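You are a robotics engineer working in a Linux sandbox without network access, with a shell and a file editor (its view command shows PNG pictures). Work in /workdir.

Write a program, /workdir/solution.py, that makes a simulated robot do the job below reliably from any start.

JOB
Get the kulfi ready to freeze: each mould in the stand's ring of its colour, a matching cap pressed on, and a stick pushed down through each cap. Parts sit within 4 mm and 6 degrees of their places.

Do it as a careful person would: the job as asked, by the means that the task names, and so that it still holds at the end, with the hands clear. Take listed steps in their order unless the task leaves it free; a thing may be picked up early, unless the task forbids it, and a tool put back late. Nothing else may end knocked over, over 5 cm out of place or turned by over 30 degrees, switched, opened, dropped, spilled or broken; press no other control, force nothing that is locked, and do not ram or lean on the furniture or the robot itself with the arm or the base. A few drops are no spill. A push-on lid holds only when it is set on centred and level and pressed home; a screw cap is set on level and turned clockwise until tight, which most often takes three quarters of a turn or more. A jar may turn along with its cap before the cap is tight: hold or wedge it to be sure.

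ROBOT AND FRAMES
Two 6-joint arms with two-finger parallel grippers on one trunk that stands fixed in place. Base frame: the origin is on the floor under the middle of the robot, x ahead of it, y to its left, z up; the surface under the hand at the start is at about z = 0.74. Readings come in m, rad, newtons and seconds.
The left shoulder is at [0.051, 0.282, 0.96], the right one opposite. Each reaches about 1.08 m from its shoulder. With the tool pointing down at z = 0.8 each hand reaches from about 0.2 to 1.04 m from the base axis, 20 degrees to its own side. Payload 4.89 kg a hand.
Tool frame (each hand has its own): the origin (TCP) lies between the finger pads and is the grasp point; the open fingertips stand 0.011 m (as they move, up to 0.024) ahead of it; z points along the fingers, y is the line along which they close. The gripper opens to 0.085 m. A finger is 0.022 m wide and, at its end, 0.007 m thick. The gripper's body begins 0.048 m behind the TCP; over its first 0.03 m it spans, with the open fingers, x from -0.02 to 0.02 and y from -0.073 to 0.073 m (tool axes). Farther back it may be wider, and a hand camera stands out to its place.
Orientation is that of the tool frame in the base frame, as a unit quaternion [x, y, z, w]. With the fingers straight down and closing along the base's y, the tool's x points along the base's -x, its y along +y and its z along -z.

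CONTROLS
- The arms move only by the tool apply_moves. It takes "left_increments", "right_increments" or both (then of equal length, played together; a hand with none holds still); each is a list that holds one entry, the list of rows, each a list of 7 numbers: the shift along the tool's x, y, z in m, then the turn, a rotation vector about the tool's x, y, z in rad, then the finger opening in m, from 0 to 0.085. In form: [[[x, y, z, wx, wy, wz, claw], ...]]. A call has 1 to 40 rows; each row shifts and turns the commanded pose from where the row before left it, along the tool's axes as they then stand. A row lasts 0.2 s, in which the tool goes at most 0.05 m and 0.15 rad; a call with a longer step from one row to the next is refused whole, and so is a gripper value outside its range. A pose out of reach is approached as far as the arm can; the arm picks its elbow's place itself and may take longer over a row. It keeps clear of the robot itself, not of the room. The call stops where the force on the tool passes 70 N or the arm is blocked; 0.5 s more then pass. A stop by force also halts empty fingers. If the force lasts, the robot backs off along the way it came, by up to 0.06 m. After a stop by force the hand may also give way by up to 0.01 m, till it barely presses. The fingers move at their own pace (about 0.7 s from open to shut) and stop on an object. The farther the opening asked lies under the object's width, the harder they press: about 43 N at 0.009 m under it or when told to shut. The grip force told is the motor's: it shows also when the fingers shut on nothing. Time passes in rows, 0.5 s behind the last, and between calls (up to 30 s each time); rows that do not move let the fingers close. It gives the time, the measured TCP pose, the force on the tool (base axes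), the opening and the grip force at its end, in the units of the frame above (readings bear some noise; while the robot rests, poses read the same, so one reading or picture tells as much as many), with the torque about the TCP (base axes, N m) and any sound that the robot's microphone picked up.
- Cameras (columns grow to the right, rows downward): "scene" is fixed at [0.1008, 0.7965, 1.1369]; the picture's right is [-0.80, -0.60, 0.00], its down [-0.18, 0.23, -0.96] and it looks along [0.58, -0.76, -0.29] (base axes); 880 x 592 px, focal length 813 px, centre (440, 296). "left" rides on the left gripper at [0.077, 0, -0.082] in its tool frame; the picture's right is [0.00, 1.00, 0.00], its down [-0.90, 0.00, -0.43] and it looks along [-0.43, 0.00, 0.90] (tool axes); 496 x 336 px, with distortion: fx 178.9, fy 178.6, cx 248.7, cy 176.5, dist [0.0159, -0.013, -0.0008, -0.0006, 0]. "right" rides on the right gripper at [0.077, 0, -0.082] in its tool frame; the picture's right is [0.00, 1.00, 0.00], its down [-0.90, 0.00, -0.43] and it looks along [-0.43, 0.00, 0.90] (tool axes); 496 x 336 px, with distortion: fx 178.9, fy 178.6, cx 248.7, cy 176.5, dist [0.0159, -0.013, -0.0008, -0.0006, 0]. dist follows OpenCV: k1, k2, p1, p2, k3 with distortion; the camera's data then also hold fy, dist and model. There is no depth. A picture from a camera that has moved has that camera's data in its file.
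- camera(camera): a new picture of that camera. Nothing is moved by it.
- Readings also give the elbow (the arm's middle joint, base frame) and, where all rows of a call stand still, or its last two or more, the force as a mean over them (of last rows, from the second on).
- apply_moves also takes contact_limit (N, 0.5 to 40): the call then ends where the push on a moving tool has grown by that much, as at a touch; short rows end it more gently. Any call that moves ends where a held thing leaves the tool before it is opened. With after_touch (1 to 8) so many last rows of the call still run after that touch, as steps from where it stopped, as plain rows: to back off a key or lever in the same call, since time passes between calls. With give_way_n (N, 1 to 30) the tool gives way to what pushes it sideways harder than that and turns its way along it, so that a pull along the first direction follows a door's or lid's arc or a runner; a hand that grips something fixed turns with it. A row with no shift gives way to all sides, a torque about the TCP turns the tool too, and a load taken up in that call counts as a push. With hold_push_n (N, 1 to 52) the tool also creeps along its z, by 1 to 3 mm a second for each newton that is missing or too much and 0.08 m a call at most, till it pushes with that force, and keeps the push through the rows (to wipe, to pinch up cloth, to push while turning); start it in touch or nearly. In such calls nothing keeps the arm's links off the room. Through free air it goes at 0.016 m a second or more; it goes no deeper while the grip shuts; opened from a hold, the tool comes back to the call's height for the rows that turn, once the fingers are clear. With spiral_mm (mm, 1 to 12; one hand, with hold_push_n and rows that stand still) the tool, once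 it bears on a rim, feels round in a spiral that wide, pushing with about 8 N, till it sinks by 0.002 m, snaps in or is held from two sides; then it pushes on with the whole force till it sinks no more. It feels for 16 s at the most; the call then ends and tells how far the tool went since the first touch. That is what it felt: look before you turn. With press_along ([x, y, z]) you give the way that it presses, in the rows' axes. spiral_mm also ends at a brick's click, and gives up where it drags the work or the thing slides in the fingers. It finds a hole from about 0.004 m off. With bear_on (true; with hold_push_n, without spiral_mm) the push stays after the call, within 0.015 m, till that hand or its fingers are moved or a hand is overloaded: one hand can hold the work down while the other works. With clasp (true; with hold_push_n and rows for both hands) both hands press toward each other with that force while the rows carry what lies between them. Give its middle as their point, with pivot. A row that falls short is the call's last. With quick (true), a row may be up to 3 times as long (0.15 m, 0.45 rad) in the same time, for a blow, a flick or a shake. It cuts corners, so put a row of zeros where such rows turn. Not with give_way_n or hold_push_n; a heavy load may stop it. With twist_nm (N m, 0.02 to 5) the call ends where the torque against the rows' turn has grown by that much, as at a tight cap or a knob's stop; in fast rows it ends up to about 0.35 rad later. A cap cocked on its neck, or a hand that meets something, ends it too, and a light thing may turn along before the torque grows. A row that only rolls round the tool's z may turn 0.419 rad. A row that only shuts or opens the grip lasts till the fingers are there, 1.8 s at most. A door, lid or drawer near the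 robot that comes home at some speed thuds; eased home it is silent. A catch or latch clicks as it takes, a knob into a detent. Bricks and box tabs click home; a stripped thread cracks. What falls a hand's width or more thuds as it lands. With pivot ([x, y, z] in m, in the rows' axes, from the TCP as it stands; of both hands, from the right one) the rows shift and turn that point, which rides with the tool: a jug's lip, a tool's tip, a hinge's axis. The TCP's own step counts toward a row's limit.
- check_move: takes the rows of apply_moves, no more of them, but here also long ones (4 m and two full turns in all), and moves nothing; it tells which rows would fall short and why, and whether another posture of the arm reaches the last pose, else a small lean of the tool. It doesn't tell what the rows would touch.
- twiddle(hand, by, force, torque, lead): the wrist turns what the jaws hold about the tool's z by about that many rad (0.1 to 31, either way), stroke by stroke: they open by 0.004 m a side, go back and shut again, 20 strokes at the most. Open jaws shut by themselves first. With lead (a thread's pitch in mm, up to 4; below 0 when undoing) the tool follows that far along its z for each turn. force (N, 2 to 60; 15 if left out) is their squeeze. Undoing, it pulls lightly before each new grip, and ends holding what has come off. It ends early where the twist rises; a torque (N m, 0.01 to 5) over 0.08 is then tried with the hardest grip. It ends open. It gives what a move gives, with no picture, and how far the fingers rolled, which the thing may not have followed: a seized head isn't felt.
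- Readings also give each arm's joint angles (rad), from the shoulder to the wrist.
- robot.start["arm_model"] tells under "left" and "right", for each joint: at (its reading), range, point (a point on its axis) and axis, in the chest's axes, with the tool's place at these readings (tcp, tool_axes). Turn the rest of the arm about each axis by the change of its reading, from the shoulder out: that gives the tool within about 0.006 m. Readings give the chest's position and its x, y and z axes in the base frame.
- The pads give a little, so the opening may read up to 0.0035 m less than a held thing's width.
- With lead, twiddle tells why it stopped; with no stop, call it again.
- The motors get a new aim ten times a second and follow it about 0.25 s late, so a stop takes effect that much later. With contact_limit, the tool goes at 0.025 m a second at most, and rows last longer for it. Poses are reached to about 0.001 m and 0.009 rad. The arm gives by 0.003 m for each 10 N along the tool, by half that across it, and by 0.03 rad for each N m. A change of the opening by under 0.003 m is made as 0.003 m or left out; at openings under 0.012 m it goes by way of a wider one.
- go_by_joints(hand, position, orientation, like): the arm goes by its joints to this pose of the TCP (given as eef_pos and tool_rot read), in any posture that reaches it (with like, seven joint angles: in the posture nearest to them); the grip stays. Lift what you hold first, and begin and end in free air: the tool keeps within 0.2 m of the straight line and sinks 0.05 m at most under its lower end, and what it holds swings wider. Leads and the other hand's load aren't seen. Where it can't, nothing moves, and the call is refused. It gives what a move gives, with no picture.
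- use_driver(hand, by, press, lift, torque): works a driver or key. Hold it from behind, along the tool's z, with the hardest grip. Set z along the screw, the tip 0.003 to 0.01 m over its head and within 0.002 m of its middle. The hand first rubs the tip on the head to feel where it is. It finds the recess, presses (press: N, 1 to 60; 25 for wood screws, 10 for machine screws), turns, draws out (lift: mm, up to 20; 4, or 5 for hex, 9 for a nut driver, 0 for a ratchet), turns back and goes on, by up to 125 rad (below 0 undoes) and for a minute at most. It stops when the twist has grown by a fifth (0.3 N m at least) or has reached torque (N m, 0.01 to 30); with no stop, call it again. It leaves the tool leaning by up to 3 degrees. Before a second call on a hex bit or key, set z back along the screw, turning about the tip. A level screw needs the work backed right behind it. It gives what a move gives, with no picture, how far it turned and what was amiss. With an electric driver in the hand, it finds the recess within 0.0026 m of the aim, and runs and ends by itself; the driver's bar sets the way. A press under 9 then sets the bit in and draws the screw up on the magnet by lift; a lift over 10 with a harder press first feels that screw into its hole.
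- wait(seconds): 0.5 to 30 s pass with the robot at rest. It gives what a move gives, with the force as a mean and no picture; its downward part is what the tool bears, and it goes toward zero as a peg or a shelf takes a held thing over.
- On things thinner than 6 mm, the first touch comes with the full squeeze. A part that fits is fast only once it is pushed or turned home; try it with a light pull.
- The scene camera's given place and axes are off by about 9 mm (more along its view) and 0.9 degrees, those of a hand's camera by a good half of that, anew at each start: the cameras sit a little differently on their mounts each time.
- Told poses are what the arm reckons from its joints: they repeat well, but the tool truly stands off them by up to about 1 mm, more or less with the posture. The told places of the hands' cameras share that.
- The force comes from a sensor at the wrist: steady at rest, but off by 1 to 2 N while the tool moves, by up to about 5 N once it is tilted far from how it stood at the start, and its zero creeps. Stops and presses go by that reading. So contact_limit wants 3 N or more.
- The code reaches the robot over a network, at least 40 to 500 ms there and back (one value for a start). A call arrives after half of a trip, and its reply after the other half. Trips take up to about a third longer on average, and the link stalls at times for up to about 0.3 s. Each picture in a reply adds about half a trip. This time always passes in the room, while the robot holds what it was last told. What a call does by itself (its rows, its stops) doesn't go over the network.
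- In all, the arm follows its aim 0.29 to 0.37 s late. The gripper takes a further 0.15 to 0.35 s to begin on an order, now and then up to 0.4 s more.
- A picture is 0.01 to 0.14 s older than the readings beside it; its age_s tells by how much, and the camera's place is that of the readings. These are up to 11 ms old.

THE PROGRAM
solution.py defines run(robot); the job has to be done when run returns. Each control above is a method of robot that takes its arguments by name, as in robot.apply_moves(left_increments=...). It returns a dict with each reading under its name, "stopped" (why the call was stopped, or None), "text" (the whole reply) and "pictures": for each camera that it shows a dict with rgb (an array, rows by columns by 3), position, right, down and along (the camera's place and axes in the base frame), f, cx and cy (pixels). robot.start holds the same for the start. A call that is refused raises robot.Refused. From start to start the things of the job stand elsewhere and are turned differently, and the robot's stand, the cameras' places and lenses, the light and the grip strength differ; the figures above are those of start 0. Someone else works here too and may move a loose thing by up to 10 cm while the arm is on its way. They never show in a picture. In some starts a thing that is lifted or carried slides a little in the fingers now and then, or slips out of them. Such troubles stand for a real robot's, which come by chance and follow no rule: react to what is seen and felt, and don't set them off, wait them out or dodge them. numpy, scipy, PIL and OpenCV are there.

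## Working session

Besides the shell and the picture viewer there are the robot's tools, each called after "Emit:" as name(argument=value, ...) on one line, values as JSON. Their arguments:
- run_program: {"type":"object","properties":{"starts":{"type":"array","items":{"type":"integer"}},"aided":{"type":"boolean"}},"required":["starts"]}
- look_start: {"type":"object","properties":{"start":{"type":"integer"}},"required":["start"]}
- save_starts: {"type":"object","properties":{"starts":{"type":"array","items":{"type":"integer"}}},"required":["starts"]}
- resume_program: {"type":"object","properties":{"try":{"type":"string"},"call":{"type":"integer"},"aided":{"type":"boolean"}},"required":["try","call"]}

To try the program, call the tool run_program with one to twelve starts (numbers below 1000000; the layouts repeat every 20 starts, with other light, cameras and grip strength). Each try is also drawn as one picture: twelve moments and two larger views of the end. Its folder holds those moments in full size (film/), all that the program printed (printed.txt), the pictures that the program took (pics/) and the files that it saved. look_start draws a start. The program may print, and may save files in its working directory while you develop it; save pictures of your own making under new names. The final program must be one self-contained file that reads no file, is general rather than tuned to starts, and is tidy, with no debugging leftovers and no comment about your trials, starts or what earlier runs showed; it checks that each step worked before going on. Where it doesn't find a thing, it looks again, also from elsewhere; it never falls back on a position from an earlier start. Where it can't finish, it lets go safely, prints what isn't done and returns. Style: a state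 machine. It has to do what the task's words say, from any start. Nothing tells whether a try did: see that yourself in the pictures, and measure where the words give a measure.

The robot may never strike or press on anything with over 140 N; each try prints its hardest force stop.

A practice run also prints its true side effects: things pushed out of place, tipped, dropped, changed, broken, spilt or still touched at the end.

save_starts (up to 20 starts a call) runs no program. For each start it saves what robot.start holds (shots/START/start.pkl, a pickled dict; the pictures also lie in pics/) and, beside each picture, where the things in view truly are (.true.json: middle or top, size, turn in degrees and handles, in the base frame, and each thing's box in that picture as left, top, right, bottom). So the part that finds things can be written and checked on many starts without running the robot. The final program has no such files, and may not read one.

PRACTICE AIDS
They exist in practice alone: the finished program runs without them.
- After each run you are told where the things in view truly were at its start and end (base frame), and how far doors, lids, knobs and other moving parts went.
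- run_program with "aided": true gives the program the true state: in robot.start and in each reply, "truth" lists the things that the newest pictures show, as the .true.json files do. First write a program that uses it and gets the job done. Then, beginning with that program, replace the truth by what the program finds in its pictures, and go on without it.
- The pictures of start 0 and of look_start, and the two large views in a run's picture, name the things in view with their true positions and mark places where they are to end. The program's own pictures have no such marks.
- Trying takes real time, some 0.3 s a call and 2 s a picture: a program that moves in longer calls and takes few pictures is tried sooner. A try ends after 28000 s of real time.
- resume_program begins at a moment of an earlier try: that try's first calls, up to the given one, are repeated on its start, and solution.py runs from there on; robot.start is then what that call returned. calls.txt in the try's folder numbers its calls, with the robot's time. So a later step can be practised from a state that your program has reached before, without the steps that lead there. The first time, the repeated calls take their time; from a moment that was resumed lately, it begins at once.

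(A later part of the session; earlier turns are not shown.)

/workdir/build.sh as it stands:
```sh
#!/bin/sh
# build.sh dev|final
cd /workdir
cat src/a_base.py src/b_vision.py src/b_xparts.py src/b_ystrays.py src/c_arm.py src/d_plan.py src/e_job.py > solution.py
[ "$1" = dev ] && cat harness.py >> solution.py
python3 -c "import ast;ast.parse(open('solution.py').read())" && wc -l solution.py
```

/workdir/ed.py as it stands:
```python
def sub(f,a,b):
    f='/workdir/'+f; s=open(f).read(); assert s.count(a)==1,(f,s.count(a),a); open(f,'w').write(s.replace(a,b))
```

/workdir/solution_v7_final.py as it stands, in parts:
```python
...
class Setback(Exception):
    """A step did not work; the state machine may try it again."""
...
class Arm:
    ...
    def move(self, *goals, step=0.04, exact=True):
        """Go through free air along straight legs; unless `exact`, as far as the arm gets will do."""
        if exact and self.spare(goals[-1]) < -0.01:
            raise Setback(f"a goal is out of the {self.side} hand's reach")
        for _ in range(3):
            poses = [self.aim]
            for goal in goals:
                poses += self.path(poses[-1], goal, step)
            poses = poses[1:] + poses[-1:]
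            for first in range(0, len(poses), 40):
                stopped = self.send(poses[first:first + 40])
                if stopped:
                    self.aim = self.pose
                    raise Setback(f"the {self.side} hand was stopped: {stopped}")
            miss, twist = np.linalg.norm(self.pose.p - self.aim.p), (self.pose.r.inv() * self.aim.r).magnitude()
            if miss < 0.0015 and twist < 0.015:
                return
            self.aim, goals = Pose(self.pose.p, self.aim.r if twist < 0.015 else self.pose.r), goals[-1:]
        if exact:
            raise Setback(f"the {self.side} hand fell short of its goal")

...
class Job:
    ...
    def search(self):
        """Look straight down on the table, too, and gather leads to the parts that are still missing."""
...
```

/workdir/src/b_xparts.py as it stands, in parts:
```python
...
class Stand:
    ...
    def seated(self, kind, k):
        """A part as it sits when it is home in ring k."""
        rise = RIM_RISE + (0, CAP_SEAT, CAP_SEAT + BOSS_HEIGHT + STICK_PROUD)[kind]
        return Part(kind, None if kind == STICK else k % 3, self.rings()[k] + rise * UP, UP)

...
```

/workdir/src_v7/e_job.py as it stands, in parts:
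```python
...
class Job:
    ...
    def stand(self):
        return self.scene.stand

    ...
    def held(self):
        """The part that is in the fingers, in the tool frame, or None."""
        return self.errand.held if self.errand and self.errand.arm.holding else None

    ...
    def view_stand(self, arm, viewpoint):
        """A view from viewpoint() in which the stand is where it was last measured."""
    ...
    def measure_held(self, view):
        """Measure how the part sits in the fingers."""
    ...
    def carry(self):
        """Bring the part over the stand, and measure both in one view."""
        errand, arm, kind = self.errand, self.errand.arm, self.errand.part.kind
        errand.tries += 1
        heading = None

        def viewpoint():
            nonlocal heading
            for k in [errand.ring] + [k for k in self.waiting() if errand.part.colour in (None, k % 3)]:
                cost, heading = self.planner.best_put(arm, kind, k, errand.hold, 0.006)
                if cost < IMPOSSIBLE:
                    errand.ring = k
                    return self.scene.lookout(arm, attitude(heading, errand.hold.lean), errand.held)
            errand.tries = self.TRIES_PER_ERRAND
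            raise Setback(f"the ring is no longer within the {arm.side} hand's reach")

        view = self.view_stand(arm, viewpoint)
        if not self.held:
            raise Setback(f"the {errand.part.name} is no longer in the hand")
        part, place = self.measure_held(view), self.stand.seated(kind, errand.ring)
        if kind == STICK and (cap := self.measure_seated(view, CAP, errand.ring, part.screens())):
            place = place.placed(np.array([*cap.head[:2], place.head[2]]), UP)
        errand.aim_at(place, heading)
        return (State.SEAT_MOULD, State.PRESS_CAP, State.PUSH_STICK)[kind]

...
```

View /tmp/c.png

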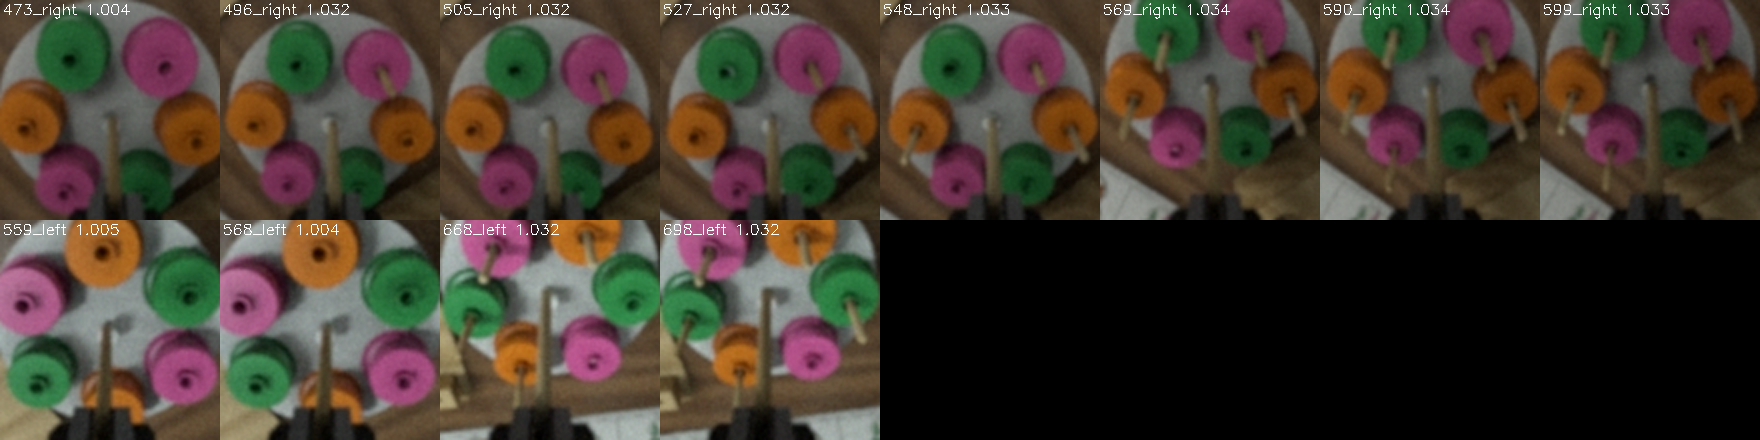

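```bash
cd /workdir; python3 - <<'E'
from ed import sub
sub('src/e_job.py','''        view = self.view_stand(arm, viewpoint)
        if not self.held:
            raise Setback(f"the {errand.part.name} is no longer in the hand")
        part, place = self.measure_held(view), self.stand.seated(kind, errand.ring)
''','''        for _ in range(3):
            view, expected = self.view_stand(arm, viewpoint), errand.held.foot
            if not self.held:
                raise Setback(f"the {errand.part.name} is no longer in the hand")
            part = self.measure_held(view)
            if np.linalg.norm(errand.held.foot - expected) < 0.008:
                break
        place = self.stand.seated(kind, errand.ring)
''')
sub('src/e_job.py','''"""Bring the part over the stand, and measure both in one view."""''','''"""Bring the part over the stand and measure both in one view; look again if it has shifted much."""''')
E
./build.sh dev
```

```text
2111 solution.py
```

Emit:
run_program(starts=[213,214,216,218,223,54,134,154], aided=true)

```text
start 213: the program ran to its end; ended at 1282 s after 535 calls; force stops 0; side effects: none; picture: runs/024_start213/film.png
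truly, at the start (base frame, m): round kulfi stand middle [0.601, 0.155, 0.79], turned -97.0 degrees; green kulfi mould middle [0.592, 0.51, 0.795], turned -90.0 degrees; kulfi stick middle [0.739, -0.004, 0.81], turned -90.0 degrees; orange kulfi mould middle [0.677, 0.435, 0.795], turned -90.0 degrees; kulfi stick middle [0.739, -0.04, 0.81], turned -90.0 degrees; pink kulfi mould middle [0.592, 0.36, 0.795], turned -90.0 degrees; kulfi stick middle [0.739, -0.076, 0.81], turned -90.0 degrees; green kulfi mould middle [0.592, 0.435, 0.795], turned -90.0 degrees; kulfi stick middle [0.739, -0.112, 0.81], turned -90.0 degrees; orange kulfi mould middle [0.677, 0.36, 0.795], turned -90.0 degrees; kulfi stick middle [0.739, -0.148, 0.81], turned -90.0 degrees; pink kulfi mould middle [0.677, 0.51, 0.795], turned -90.0 degrees; kulfi stick middle [0.739, -0.184, 0.81], turned -90.0 degrees; green kulfi cap middle [0.563, -0.171, 0.758], turned 30.0 degrees; orange kulfi cap middle [0.641, -0.004, 0.758], turned 109.0 degrees; pink kulfi cap middle [0.531, -0.09, 0.757], turned -77.0 degrees
truly, at the end (base frame, m): round kulfi stand middle [0.603, 0.159, 0.79], turned -105.0 degrees; green kulfi mould middle [0.619, 0.217, 0.795], turned -172.0 degrees; kulfi stick middle [0.542, 0.141, 0.838], turned -117.0 degrees; orange kulfi mould middle [0.647, 0.115, 0.795], turned -68.0 degrees; kulfi stick middle [0.557, 0.203, 0.838], turned -113.0 degrees; pink kulfi mould middle [0.543, 0.142, 0.795], turned -123.0 degrees; kulfi stick middle [0.646, 0.115, 0.838], turned -119.0 degrees; green kulfi mould middle [0.585, 0.099, 0.795], turned -179.0 degrees; kulfi stick middle [0.618, 0.217, 0.838], turned -65.0 degrees; orange kulfi mould middle [0.558, 0.203, 0.795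], turned -13.0 degrees; kulfi stick middle [0.585, 0.098, 0.838], turned -128.0 degrees; pink kulfi mould middle [0.663, 0.175, 0.795], turned -149.0 degrees; kulfi stick middle [0.663, 0.176, 0.838], turned -65.0 degrees; green kulfi cap middle [0.619, 0.217, 0.844], turned 49.0 degrees; orange kulfi cap middle [0.647, 0.115, 0.844], turned 104.0 degrees; pink kulfi cap middle [0.663, 0.175, 0.844], turned -55.0 degrees
push_stick: the stick missed the hole in the cap
push_stick: the stick missed the hole in the cap
Done: six moulds seated, capped and given sticks.

start 214: the program ran to its end; ended at 1050 s after 530 calls; force stops 0; side effects: none; picture: runs/024_start214/film.png
truly, at the start (base frame, m): round kulfi stand middle [0.614, 0.16, 0.79], turned -78.0 degrees; green kulfi mould middle [0.591, 0.517, 0.795], turned -89.0 degrees; kulfi stick middle [0.722, -0.007, 0.81], turned -78.0 degrees; orange kulfi mould middle [0.677, 0.444, 0.795], turned -89.0 degrees; kulfi stick middle [0.73, -0.043, 0.81], turned -78.0 degrees; pink kulfi mould middle [0.593, 0.367, 0.795], turned -89.0 degrees; kulfi stick middle [0.738, -0.078, 0.81], turned -78.0 degrees; green kulfi mould middle [0.592, 0.442, 0.795], turned -89.0 degrees; kulfi stick middle [0.745, -0.113, 0.81], turned -78.0 degrees; orange kulfi mould middle [0.678, 0.369, 0.795], turned -89.0 degrees; kulfi stick middle [0.753, -0.148, 0.81], turned -78.0 degrees; pink kulfi mould middle [0.676, 0.519, 0.795], turned -89.0 degrees; kulfi stick middle [0.761, -0.183, 0.81], turned -78.0 degrees; green kulfi cap middle [0.599, -0.206, 0.758], turned 102.0 degrees; orange kulfi cap middle [0.677, -0.032, 0.758], turned -160.0 degrees; pink kulfi cap middle [0.546, -0.139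, 0.758], turned 16.0 degrees
truly, at the end (base frame, m): round kulfi stand middle [0.611, 0.16, 0.79], turned -84.0 degrees; green kulfi mould middle [0.604, 0.221, 0.795], turned -159.0 degrees; kulfi stick middle [0.617, 0.099, 0.838], turned -75.0 degrees; orange kulfi mould middle [0.555, 0.186, 0.795], turned 163.0 degrees; kulfi stick middle [0.66, 0.197, 0.838], turned -18.0 degrees; pink kulfi mould middle [0.56, 0.125, 0.795], turned -80.0 degrees; kulfi stick middle [0.554, 0.186, 0.838], turned -21.0 degrees; green kulfi mould middle [0.617, 0.099, 0.795], turned -171.0 degrees; kulfi stick middle [0.667, 0.133, 0.838], turned -50.0 degrees; orange kulfi mould middle [0.667, 0.133, 0.795], turned 6.0 degrees; kulfi stick middle [0.604, 0.22, 0.838], turned -13.0 degrees; pink kulfi mould middle [0.661, 0.197, 0.795], turned -140.0 degrees; kulfi stick middle [0.56, 0.126, 0.838], turned -83.0 degrees; green kulfi cap middle [0.604, 0.221, 0.844], turned 138.0 degrees; orange kulfi cap middle [0.667, 0.133, 0.844], turned -58.0 degrees; pink kulfi cap middle [0.661, 0.197, 0.844], turned 27.0 degrees
Done: six moulds seated, capped and given sticks.

start 216: the program ran to its end; ended at 1123 s after 561 calls; force stops 0; side effects: none; picture: runs/024_start216/film.png
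truly, at the start (base frame, m): round kulfi stand middle [0.729, 0.1, 0.79], turned -89.0 degrees; green kulfi mould middle [0.701, 0.41, 0.795], turned -89.0 degrees; kulfi stick middle [0.84, -0.1, 0.81], turned -90.0 degrees; orange kulfi mould middle [0.787, 0.336, 0.795], turned -89.0 degrees; kulfi stick middle [0.84, -0.136, 0.81], turned -90.0 degrees; pink kulfi mould middle [0.703, 0.26, 0.795], turned -89.0 degrees; kulfi stick middle [0.84, -0.172, 0.81], turned -90.0 degrees; green kulfi mould middle [0.702, 0.335, 0.795], turned -89.0 degrees; kulfi stick middle [0.84, -0.208, 0.81], turned -90.0 degrees; orange kulfi mould middle [0.788, 0.261, 0.795], turned -89.0 degrees; kulfi stick middle [0.84, -0.244, 0.81], turned -90.0 degrees; pink kulfi mould middle [0.786, 0.411, 0.795], turned -89.0 degrees; kulfi stick middle [0.84, -0.28, 0.81], turned -90.0 degrees; green kulfi cap middle [0.677, -0.268, 0.758], turned 90.0 degrees; orange kulfi cap middle [0.749, -0.06, 0.756], turned -173.0 degrees; pink kulfi cap middle [0.677, -0.19, 0.758], turned 90.0 degrees
truly, at the end (base frame, m): round kulfi stand middle [0.73, 0.101, 0.79], turned -89.0 degrees; green kulfi mould middle [0.729, 0.039, 0.795], turned -135.0 degrees; kulfi stick middle [0.784, 0.07, 0.838], turned -122.0 degrees; orange kulfi mould middle [0.675, 0.132, 0.795], turned 177.0 degrees; kulfi stick middle [0.729, 0.161, 0.838], turned -55.0 degrees; pink kulfi mould middle [0.784, 0.131, 0.795], turned -68.0 degrees; kulfi stick middle [0.675, 0.069, 0.838], turned -129.0 degrees; green kulfi mould middle [0.73, 0.162, 0.795], turned -88.0 degrees; kulfi stick middle [0.675, 0.132, 0.838], turned -124.0 degrees; orange kulfi mould middle [0.784, 0.069, 0.795], turned -146.0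 degrees; kulfi stick middle [0.784, 0.13, 0.838], turned -50.0 degrees; pink kulfi mould middle [0.676, 0.069, 0.795], turned -149.0 degrees; kulfi stick middle [0.728, 0.038, 0.838], turned -125.0 degrees; green kulfi cap middle [0.729, 0.039, 0.844], turned 17.0 degrees; orange kulfi cap middle [0.784, 0.069, 0.844], turned 103.0 degrees; pink kulfi cap middle [0.784, 0.131, 0.844], turned 113.0 degrees
push_stick: the stick missed the hole in the cap
Done: six moulds seated, capped and given sticks.

start 218: the program ran to its end; ended at 1100 s after 525 calls; force stops 0; side effects: none; picture: runs/024_start218/film.png
truly, at the start (base frame, m): round kulfi stand middle [0.598, 0.186, 0.79], turned -104.0 degrees; green kulfi mould middle [0.591, 0.51, 0.795], turned -89.0 degrees; kulfi stick middle [0.74, 0.0, 0.81], turned -90.0 degrees; orange kulfi mould middle [0.677, 0.436, 0.795], turned -89.0 degrees; kulfi stick middle [0.74, -0.036, 0.81], turned -90.0 degrees; pink kulfi mould middle [0.593, 0.36, 0.795], turned -89.0 degrees; kulfi stick middle [0.74, -0.072, 0.81], turned -90.0 degrees; green kulfi mould middle [0.592, 0.435, 0.795], turned -89.0 degrees; kulfi stick middle [0.74, -0.108, 0.81], turned -90.0 degrees; orange kulfi mould middle [0.678, 0.361, 0.795], turned -89.0 degrees; kulfi stick middle [0.74, -0.144, 0.81], turned -90.0 degrees; pink kulfi mould middle [0.676, 0.511, 0.795], turned -89.0 degrees; kulfi stick middle [0.74, -0.18, 0.81], turned -90.0 degrees; green kulfi cap middle [0.581, -0.214, 0.757], turned -140.0 degrees; orange kulfi cap middle [0.655, 0.007, 0.758], turned -85.0 degrees; pink kulfi cap middle [0.577, -0.09, 0.758], turned 90.0 degrees
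truly, at the end (base frame, m): round kulfi stand middle [0.596, 0.187, 0.79], turned -109.0 degrees; green kulfi mould middle [0.574, 0.127, 0.795], turned 166.0 degrees; kulfi stick middle [0.635, 0.138, 0.838], turned -122.0 degrees; orange kulfi mould middle [0.636, 0.139, 0.795], turned -108.0 degrees; kulfi stick middle [0.553, 0.233, 0.838], turned -112.0 degrees; pink kulfi mould middle [0.656, 0.199, 0.795], turned -65.0 degrees; kulfi stick middle [0.616, 0.245, 0.839], turned -67.0 degrees; green kulfi mould middle [0.615, 0.244, 0.795], turned -144.0 degrees; kulfi stick middle [0.574, 0.127, 0.838], turned -128.0 degrees; orange kulfi mould middle [0.554, 0.234, 0.795], turned -39.0 degrees; kulfi stick middle [0.532, 0.175, 0.838], turned -121.0 degrees; pink kulfi mould middle [0.533, 0.176, 0.795], turned -162.0 degrees; kulfi stick middle [0.656, 0.199, 0.838], turned -64.0 degrees; green kulfi cap middle [0.574, 0.127, 0.844], turned 177.0 degrees; orange kulfi cap middle [0.554, 0.234, 0.844], turned -35.0 degrees; pink kulfi cap middle [0.656, 0.199, 0.844], turned 110.0 degrees
push_stick: the stick missed the hole in the cap
Done: six moulds seated, capped and given sticks.

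start 223: the program ran to its end; ended at 1157 s after 552 calls; force stops 0; side effects: none; picture: runs/024_start223/film.png
truly, at the start (base frame, m): round kulfi stand middle [0.544, 0.154, 0.79], turned -92.0 degrees; green kulfi mould middle [0.542, 0.51, 0.795], turned -90.0 degrees; kulfi stick middle [0.69, 0.0, 0.81], turned -90.0 degrees; orange kulfi mould middle [0.627, 0.435, 0.795], turned -90.0 degrees; kulfi stick middle [0.69, -0.036, 0.81], turned -90.0 degrees; pink kulfi mould middle [0.542, 0.36, 0.795], turned -90.0 degrees; kulfi stick middle [0.69, -0.072, 0.81], turned -90.0 degrees; green kulfi mould middle [0.542, 0.435, 0.795], turned -90.0 degrees; kulfi stick middle [0.69, -0.108, 0.81], turned -90.0 degrees; orange kulfi mould middle [0.627, 0.36, 0.795], turned -90.0 degrees; kulfi stick middle [0.69, -0.144, 0.81], turned -90.0 degrees; pink kulfi mould middle [0.627, 0.51, 0.795], turned -90.0 degrees; kulfi stick middle [0.69, -0.18, 0.81], turned -90.0 degrees; green kulfi cap middle [0.491, -0.204, 0.755], turned 113.0 degrees; orange kulfi cap middle [0.607, -0.012, 0.758], turned 90.0 degrees; pink kulfi cap middle [0.514, -0.086, 0.758], turned -147.0 degrees
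truly, at the end (base frame, m): round kulfi stand middle [0.545, 0.157, 0.79], turned -96.0 degrees; green kulfi mould middle [0.55, 0.218, 0.795], turned -172.0 degrees; kulfi stick middle [0.549, 0.218, 0.838], turned -116.0 degrees; orange kulfi mould middle [0.595, 0.122, 0.795], turned -169.0 degrees; kulfi stick middle [0.489, 0.13, 0.838], turned -114.0 degrees; pink kulfi mould middle [0.601, 0.182, 0.795], turned -12.0 degrees; kulfi stick middle [0.6, 0.182, 0.838], turned -117.0 degrees; green kulfi mould middle [0.539, 0.096, 0.795], turned -160.0 degrees; kulfi stick middle [0.538, 0.095, 0.838], turned -115.0 degrees; orange kulfi mould middle [0.494, 0.192, 0.795], turned 171.0 degrees; kulfi stick middle [0.493, 0.192, 0.838], turned -104.0 degrees; pink kulfi mould middle [0.489, 0.13, 0.795], turned -140.0 degrees; kulfi stick middle [0.595, 0.122, 0.838], turned -66.0 degrees; green kulfi cap middle [0.539, 0.096, 0.844], turned 114.0 degrees; orange kulfi cap middle [0.494, 0.192, 0.844], turned 91.0 degrees; pink kulfi cap middle [0.601, 0.182, 0.844], turned -136.0 degrees
slip at [0.626 0.36  0.905]
grasp: the part slipped out of the left hand
Done: six moulds seated, capped and given sticks.

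start 54: the program ran to its end; ended at 1110 s after 533 calls; force stops 0; side effects: none; picture: runs/024_start54/film.png
truly, at the start (base frame, m): round kulfi stand middle [0.614, 0.16, 0.79], turned -78.0 degrees; green kulfi mould middle [0.591, 0.517, 0.795], turned -89.0 degrees; kulfi stick middle [0.722, -0.007, 0.81], turned -78.0 degrees; orange kulfi mould middle [0.677, 0.444, 0.795], turned -89.0 degrees; kulfi stick middle [0.73, -0.043, 0.81], turned -78.0 degrees; pink kulfi mould middle [0.593, 0.367, 0.795], turned -89.0 degrees; kulfi stick middle [0.738, -0.078, 0.81], turned -78.0 degrees; green kulfi mould middle [0.592, 0.442, 0.795], turned -89.0 degrees; kulfi stick middle [0.745, -0.113, 0.81], turned -78.0 degrees; orange kulfi mould middle [0.678, 0.369, 0.795], turned -89.0 degrees; kulfi stick middle [0.753, -0.148, 0.81], turned -78.0 degrees; pink kulfi mould middle [0.676, 0.519, 0.795], turned -89.0 degrees; kulfi stick middle [0.761, -0.183, 0.81], turned -78.0 degrees; green kulfi cap middle [0.599, -0.206, 0.758], turned 102.0 degrees; orange kulfi cap middle [0.677, -0.032, 0.758], turned -160.0 degrees; pink kulfi cap middle [0.546, -0.139, 0.758], turned 16.0 degrees
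truly, at the end (base frame, m): round kulfi stand middle [0.615, 0.164, 0.79], turned -81.0 degrees; green kulfi mould middle [0.624, 0.102, 0.795], turned -163.0 degrees; kulfi stick middle [0.555, 0.187, 0.838], turned -118.0 degrees; orange kulfi mould middle [0.556, 0.187, 0.795], turned -74.0 degrees; kulfi stick middle [0.623, 0.102, 0.838], turned -124.0 degrees; pink kulfi mould middle [0.565, 0.125, 0.795], turned -73.0 degrees; kulfi stick middle [0.671, 0.141, 0.838], turned -122.0 degrees; green kulfi mould middle [0.605, 0.226, 0.795], turned -99.0 degrees; kulfi stick middle [0.605, 0.226, 0.838], turned -37.0 degrees; orange kulfi mould middle [0.672, 0.142, 0.795], turned 174.0 degrees; kulfi stick middle [0.662, 0.202, 0.838], turned -98.0 degrees; pink kulfi mould middle [0.663, 0.203, 0.795], turned -127.0 degrees; kulfi stick middle [0.565, 0.124, 0.838], turned -124.0 degrees; green kulfi cap middle [0.624, 0.102, 0.844], turned 102.0 degrees; orange kulfi cap middle [0.672, 0.142, 0.844], turned -164.0 degrees; pink kulfi cap middle [0.663, 0.203, 0.844], turned 26.0 degrees
Done: six moulds seated, capped and given sticks.

start 134: the program ran to its end; ended at 1215 s after 537 calls; force stops 0; side effects: none; picture: runs/024_start134/film.png
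truly, at the start (base frame, m): round kulfi stand middle [0.614, 0.16, 0.79], turned -78.0 degrees; green kulfi mould middle [0.591, 0.517, 0.795], turned -89.0 degrees; kulfi stick middle [0.722, -0.007, 0.81], turned -78.0 degrees; orange kulfi mould middle [0.677, 0.444, 0.795], turned -89.0 degrees; kulfi stick middle [0.73, -0.043, 0.81], turned -78.0 degrees; pink kulfi mould middle [0.593, 0.367, 0.795], turned -89.0 degrees; kulfi stick middle [0.738, -0.078, 0.81], turned -78.0 degrees; green kulfi mould middle [0.592, 0.442, 0.795], turned -89.0 degrees; kulfi stick middle [0.745, -0.113, 0.81], turned -78.0 degrees; orange kulfi mould middle [0.678, 0.369, 0.795], turned -89.0 degrees; kulfi stick middle [0.753, -0.148, 0.81], turned -78.0 degrees; pink kulfi mould middle [0.676, 0.519, 0.795], turned -89.0 degrees; kulfi stick middle [0.761, -0.183, 0.81], turned -78.0 degrees; green kulfi cap middle [0.599, -0.206, 0.758], turned 102.0 degrees; orange kulfi cap middle [0.677, -0.032, 0.758], turned -160.0 degrees; pink kulfi cap middle [0.546, -0.139, 0.758], turned 16.0 degrees
truly, at the end (base frame, m): round kulfi stand middle [0.616, 0.163, 0.79], turned -81.0 degrees; green kulfi mould middle [0.606, 0.222, 0.795], turned -168.0 degrees; kulfi stick middle [0.607, 0.222, 0.838], turned -45.0 degrees; orange kulfi mould middle [0.674, 0.14, 0.795], turned 123.0 degrees; kulfi stick middle [0.568, 0.122, 0.838], turned -120.0 degrees; pink kulfi mould middle [0.568, 0.123, 0.795], turned -87.0 degrees; kulfi stick middle [0.674, 0.14, 0.838], turned -61.0 degrees; green kulfi mould middle [0.626, 0.101, 0.795], turned -170.0 degrees; kulfi stick middle [0.557, 0.183, 0.838], turned -126.0 degrees; orange kulfi mould middle [0.557, 0.184, 0.795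], turned 172.0 degrees; kulfi stick middle [0.626, 0.101, 0.838], turned -116.0 degrees; pink kulfi mould middle [0.663, 0.202, 0.795], turned -124.0 degrees; kulfi stick middle [0.662, 0.201, 0.838], turned -35.0 degrees; green kulfi cap middle [0.626, 0.101, 0.844], turned 100.0 degrees; orange kulfi cap middle [0.674, 0.14, 0.844], turned -163.0 degrees; pink kulfi cap middle [0.568, 0.123, 0.844], turned 39.0 degrees
Done: six moulds seated, capped and given sticks.

start 154: the program ran to its end; ended at 1467 s after 720 calls; force stops 0; side effects: none; picture: runs/024_start154/film.png
truly, at the start (base frame, m): round kulfi stand middle [0.614, 0.16, 0.79], turned -78.0 degrees; green kulfi mould middle [0.591, 0.517, 0.795], turned -89.0 degrees; kulfi stick middle [0.722, -0.007, 0.81], turned -78.0 degrees; orange kulfi mould middle [0.677, 0.444, 0.795], turned -89.0 degrees; kulfi stick middle [0.73, -0.043, 0.81], turned -78.0 degrees; pink kulfi mould middle [0.593, 0.367, 0.795], turned -89.0 degrees; kulfi stick middle [0.738, -0.078, 0.81], turned -78.0 degrees; green kulfi mould middle [0.592, 0.442, 0.795], turned -89.0 degrees; kulfi stick middle [0.745, -0.113, 0.81], turned -78.0 degrees; orange kulfi mould middle [0.678, 0.369, 0.795], turned -89.0 degrees; kulfi stick middle [0.753, -0.148, 0.81], turned -78.0 degrees; pink kulfi mould middle [0.676, 0.519, 0.795], turned -89.0 degrees; kulfi stick middle [0.761, -0.183, 0.81], turned -78.0 degrees; green kulfi cap middle [0.599, -0.206, 0.758], turned 102.0 degrees; orange kulfi cap middle [0.677, -0.032, 0.758], turned -160.0 degrees; pink kulfi cap middle [0.546, -0.139, 0.758], turned 16.0 degrees
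truly, at the end (base frame, m): round kulfi stand middle [0.612, 0.164, 0.79], turned -90.0 degrees; green kulfi mould middle [0.611, 0.103, 0.795], turned -169.0 degrees; kulfi stick middle [0.612, 0.225, 0.838], turned -176.0 degrees; orange kulfi mould middle [0.666, 0.133, 0.795], turned -115.0 degrees; kulfi stick middle [0.556, 0.194, 0.838], turned -56.0 degrees; pink kulfi mould middle [0.558, 0.133, 0.795], turned -82.0 degrees; kulfi stick middle [0.665, 0.133, 0.838], turned -128.0 degrees; green kulfi mould middle [0.612, 0.226, 0.795], turned -106.0 degrees; kulfi stick middle [0.558, 0.133, 0.838], turned -114.0 degrees; orange kulfi mould middle [0.556, 0.194, 0.795], turned -63.0 degrees; kulfi stick middle [0.665, 0.194, 0.838], turned -53.0 degrees; pink kulfi mould middle [0.665, 0.194, 0.795], turned 161.0 degrees; kulfi stick middle [0.61, 0.102, 0.839], turned -127.0 degrees; green kulfi cap middle [0.612, 0.226, 0.844], turned 124.0 degrees; orange kulfi cap middle [0.666, 0.133, 0.844], turned -137.0 degrees; pink kulfi cap middle [0.665, 0.194, 0.844], turned 18.0 degrees
slip at [0.677 0.519 0.964]
grasp: the part slipped out of the left hand
slip at [0.592 0.443 0.897]
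grasp: the part slipped out of the left hand
slip at [0.592 0.442 0.924]
grasp: the part slipped out of the left hand
slip at [0.624 0.107 1.004]
carry: the part slipped out of the right hand
check: the stick is not seen in its ring
push_stick: the stick missed the hole in the cap
push_stick: the stick missed the hole in the cap
Done: six moulds seated, capped and given sticks.
```

```bash
cd /workdir; cat > t52.py <<'E'
import sys,re
for s in sys.argv[2:]:
    L=open('runs/%s_start%s/log.txt'%(sys.argv[1],s)).read().split('\n'); print('==',s)
    for i,l in enumerate(L):
        if 'missed the hole' in l and l.startswith('!!'):
            a=max(j for j in range(i) if L[j].startswith('CARRY')); b=next(j for j in range(i,len(L)) if L[j].startswith(('CHECK','!!')) and j>i)
            for m in L[a:b]:
                if re.search('held_tip|measure_held|fit_part|feel|!!|trimmed',m): print(m[:150])
            print()
E
python3 t52.py 024 213 216 218 154
```

```text
== 213
    held_tip d [-2.3 -1.0 0.0]
    measure_held [0.2 0.1 -9.5] [-2.3 -1.0 115.5] w 0.0059 err [-0.0 0.3 -0.4] ttilt 0
    fit_part 1 green cap sup 0.62/47 [0.5861 0.0987 0.8467] d [-0.5 0.4 -0.0] tilt 0.0 
    feel False [0.5865 0.0996 0.978 ] left [0.4 0.9 -0.0] F [-0.5 -1.3 -0.1]
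    trimmed [-0.2 -1.2 0.0]
    feel False [0.5869 0.0984 0.9724] left [1.0 0.9 0.4] F [-0.6 -1.4  0.2]
    feel True [0.5866 0.0984 0.9679] left [0.7 0.9 87.9] F [-0.5 -1.2  0. ]
    feel True [0.5761 0.1091 0.9615] left [0.7 0.9 9.5] F [-0.6 -1.   0.8]
!! Setback('the stick missed the hole in the cap')
    held_tip d [1.1 0.4 0.0]
    measure_held [0.0 0.1 -10.2] [-1.2 -0.6 114.8] w 0.0059 err [0.3 -0.3 -0.2] ttilt 0
    fit_part 1 green cap sup 0.60/48 [0.5862 0.0987 0.8467] d [-0.6 0.3 -0.0] tilt 0.1 
    feel False [0.5855 0.0982 0.977 ] left [-0.6 -0.4 -0.4] F [-0.8 -1.2  0.4]
    trimmed [0.5 0.5 0.0]
    feel False [0.5855 0.0984 0.9708] left [-1.1 -0.7 -0.6] F [ 0.  -1.1  0.5]
    feel True [0.585  0.0986 0.891 ] left [-1.6 -0.5 11.6] F [-0.7 -1.   1. ]

    held_tip d [-0.8 -1.1 0.2]
    measure_held [-2.8 0.2 -10.2] [21.4 -1.1 112.5] w 0.0059 err [0.3 -0.6 -0.1] ttilt 0
    fit_part 1 green cap sup 0.67/43 [0.6185 0.2172 0.8467] d [-1.2 -1.1 -0.0] tilt 0.1 err [-1.5 -1.8 0.2] ttilt 0
    feel False [0.6173 0.2167 0.9778] left [-0.7 0.1 0.7] F [-0.2 -1.3  1. ]
    trimmed [0.4 -0.3 0.0]
    feel False [0.6177 0.2167 0.9718] left [-0.8 0.3 0.7] F [ 0.  -1.4  0.8]
    feel True [0.6177 0.2169 0.9675] left [-0.8 0.5 88.4] F [-0.1 -1.1  0.8]
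    feel True [0.6062 0.2267 0.9612] left [-1.0 0.4 9.5] F [-0.4 -1.5  1.7]
!! Setback('the stick missed the hole in the cap')
    held_tip d [0.1 0.1 -0.0]
    measure_held [-2.8 0.1 -10.2] [21.5 -1.1 112.4] w 0.0059 err [0.2 -0.1 -0.1] ttilt 0
    fit_part 1 green cap sup 0.76/42 [0.6187 0.2167 0.8467] d [-0.7 -1.5 -0.0] tilt 0.2 err [-0.3 -2.3 0.2] ttilt 0
    feel False [0.6181 0.2156 0.9778] left [-0.1 -0.5 0.8] F [-0.2 -1.5  0.9]
    trimmed [-0.1 0.4 0.0]
    feel False [0.6171 0.2159 0.9718] left [-1.0 -0.5 0.8] F [-0.2 -1.6  1. ]
    feel True [0.6176 0.2161 0.9666] left [-0.5 -0.3 87.6] F [ 0.1 -1.3  0. ]
    feel False [0.6196 0.2157 0.9533] left [-0.6 -0.4 0.3] F [-0.3 -1.2  0.9]
    feel True [0.6188 0.2164 0.8908] left [-1.4 0.3 11.8] F [-0.4 -1.   2.6]

== 216
    held_tip d [-1.6 -0.1 0.3]
    measure_held [-2.4 0.0 -9.0] [20.7 -0.1 113.8] w 0.0059 err [0.4 -0.2 0.3] ttilt 0
    fit_part 1 orange cap sup 0.87/52 [0.7839 0.0685 0.847 ] d [0.1 -1.3 -0.0] tilt 0.3 err [-0.1 -1.5 0.5] ttilt 0
    feel False [0.7843 0.0687 0.9788] left [0.8 0.8 0.3] F [ 0.4 -0.6  1.2]
    trimmed [-1.6 -1.1 0.0]
    feel False [0.7823 0.0677 0.9726] left [0.4 0.9 0.1] F [ 0.5 -0.5  0.7]
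    feel True [0.7825 0.068  0.9675] left [0.6 1.2 87.0] F [ 0.1 -0.5  0.3]
    feel True [0.771  0.077  0.9622] left [0.4 0.4 10.7] F [0.3 0.  1.6]
!! Setback('the stick missed the hole in the cap')
    held_tip d [1.2 0.1 -0.2]
    measure_held [-2.7 0.0 -9.5] [21.8 -0.0 113.1] w 0.0059 err [-0.4 -0.5 0.8] ttilt 0
    fit_part 1 orange cap sup 0.75/52 [0.7832 0.0684 0.8471] d [-1.1 -1.4 -0.0] tilt 0.2 err [0.1 -0.6 0.6] ttilt 0
    feel False [0.783  0.0687 0.9783] left [0.3 0.9 0.3] F [0.2 0.1 1. ]
    trimmed [-1.0 -1.0 0.0]
    feel False [0.7825 0.0674 0.9724] left [0.8 0.6 0.4] F [ 0.4 -0.1  0.4]
    feel True [0.7825 0.0674 0.8919] left [0.8 0.6 11.9] F [0.4 0.3 0.6]

== 218
    held_tip d [-0.7 -0.1 0.1]
    measure_held [-3.0 0.0 -9.6] [21.0 -0.1 113.1] w 0.0059 err [0.6 0.3 0.5] ttilt 0
    fit_part 1 green cap sup 0.72/40 [0.6157 0.2446 0.8466] d [-0.5 -0.5 -0.0] tilt 0.2 
    feel False [0.6146 0.2428 0.9783] left [-0.4 -1.0 0.9] F [-0.6 -0.1  1.1]
    trimmed [0.2 0.9 0.0]
    feel False [0.6142 0.2435 0.9722] left [-1.0 -1.2 0.8] F [-0.8  0.3  1.3]
    feel True [0.6145 0.2439 0.9666] left [-0.7 -0.8 87.2] F [-1.2  0.2  0.5]
    feel True [0.6042 0.2546 0.9612] left [0.5 0.3 10.6] F [-0.4  0.1  1.7]
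!! Setback('the stick missed the hole in the cap')
    held_tip d [0.5 0.8 -0.1]
    measure_held [-3.1 -0.1 -10.0] [21.4 0.7 112.6] w 0.0059 err [0.2 0.0 0.9] ttilt 0
    fit_part 1 green cap sup 0.80/41 [0.614  0.2439 0.8466] d [-1.8 -1.4 -0.0] tilt 0.3 
    feel False [0.6136 0.2427 0.978 ] left [0.3 -0.4 1.0] F [-1.2  0.4  0.7]
    trimmed [0.1 -0.0 0.0]
    feel False [0.6138 0.2428 0.9716] left [0.4 -0.2 0.6] F [-0.7  0.1  1. ]
    feel True [0.6141 0.2423 0.8913] left [0.7 -0.7 12.3] F [0.  0.8 1.9]

== 154
    held_tip d [5.4 -0.2 -5.0]
    measure_held [-15.7 0.0 1.2] [75.6 -0.2 86.7] w 0.0059 err [-5.1 -5.9 7.1] ttilt 5
    fit_part 1 green cap sup 0.72/58 [0.6123 0.2235 0.8466] d [0.2 -2.1 -0.1] tilt 0.1 err [0.3 -2.5 0.1] ttilt 0
    feel False [0.6042 0.2147 0.9762] left [-0.5 0.0 -0.7] F [-0.1  0.1 -0.2]
    trimmed [1.0 0.1 0.0]
    feel True [0.6053 0.2147 0.9745] left [-0.4 -0.1 3.6] F [-0.4  0.6  0.7]
    feel True [0.5935 0.2243 0.9668] left [-0.2 -0.2 8.3] F [-0.3  0.   0.5]
!! Setback('the stick missed the hole in the cap')
    held_tip d [-3.9 -0.5 4.2]
    measure_held [-10.6 0.1 4.5] [75.8 -0.7 94.8] w 0.0059 err [-3.2 -3.8 0.4] ttilt 6
    fit_part 1 green cap sup 0.74/58 [0.6121 0.2236 0.8466] d [0.0 -1.9 -0.1] tilt 0.1 err [0.1 -2.4 0.1] ttilt 0
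    feel False [0.6049 0.2159 0.983 ] left [-0.3 0.6 -0.4] F [-0.4  0.  -0.3]
    trimmed [0.4 -0.2 0.0]
    feel False [0.6059 0.2156 0.9766] left [0.3 0.5 -0.8] F [-0.1  0.1 -0.2]
    feel True [0.6037 0.2145 0.8997] left [-1.9 -0.6 14.3] F [-0.7  0.2  1.1]

    held_tip d [3.5 -0.9 0.0]
    measure_held [-0.5 0.1 -9.8] [3.2 -0.9 115.2] w 0.0059 err [-1.3 -1.9 13.5] ttilt 0
    fit_part 1 green cap sup 0.88/49 [0.6122 0.1023 0.8468] d [-0.5 0.9 -0.0] tilt 0.3 
    feel True [0.6118 0.1025 0.9831] left [-0.3 0.4 5.3] F [0.  0.4 1.2]
    feel True [0.6013 0.1135 0.9756] left [-0.5 0.5 8.4] F [-0.1  0.1  1.6]
!! Setback('the stick missed the hole in the cap')
    held_tip d [-4.6 0.3 0.1]
    measure_held [0.5 -0.0 3.9] [-1.0 -0.7 128.9] w 0.0059 err [-0.5 -0.6 -0.0] ttilt 0
    fit_part 1 green cap sup 0.83/48 [0.6119 0.1022 0.8468] d [-0.4 1.0 -0.0] tilt 0.3 
    feel False [0.6115 0.1021 0.9921] left [-0.8 -0.5 0.6] F [0.1 0.1 0.4]
    trimmed [0.7 1.1 0.0]
    feel False [0.6114 0.1032 0.9854] left [-1.6 -0.5 -0.1] F [ 0.  -0.2  0. ]
    feel True [0.6109 0.1025 0.9053] left [-2.1 -1.2 11.8] F [-0.1  0.6  1.3]
```

```bash
cd /workdir; ./build.sh final; cp solution.py solution_v8_final.py; cp -r src src_v8; awk 'length>120' solution.py | wc -l; tail -n 5 solution.py
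```

```text
2022 solution.py
0
        return State.DONE


def run(robot):
    Job(robot).run()
```

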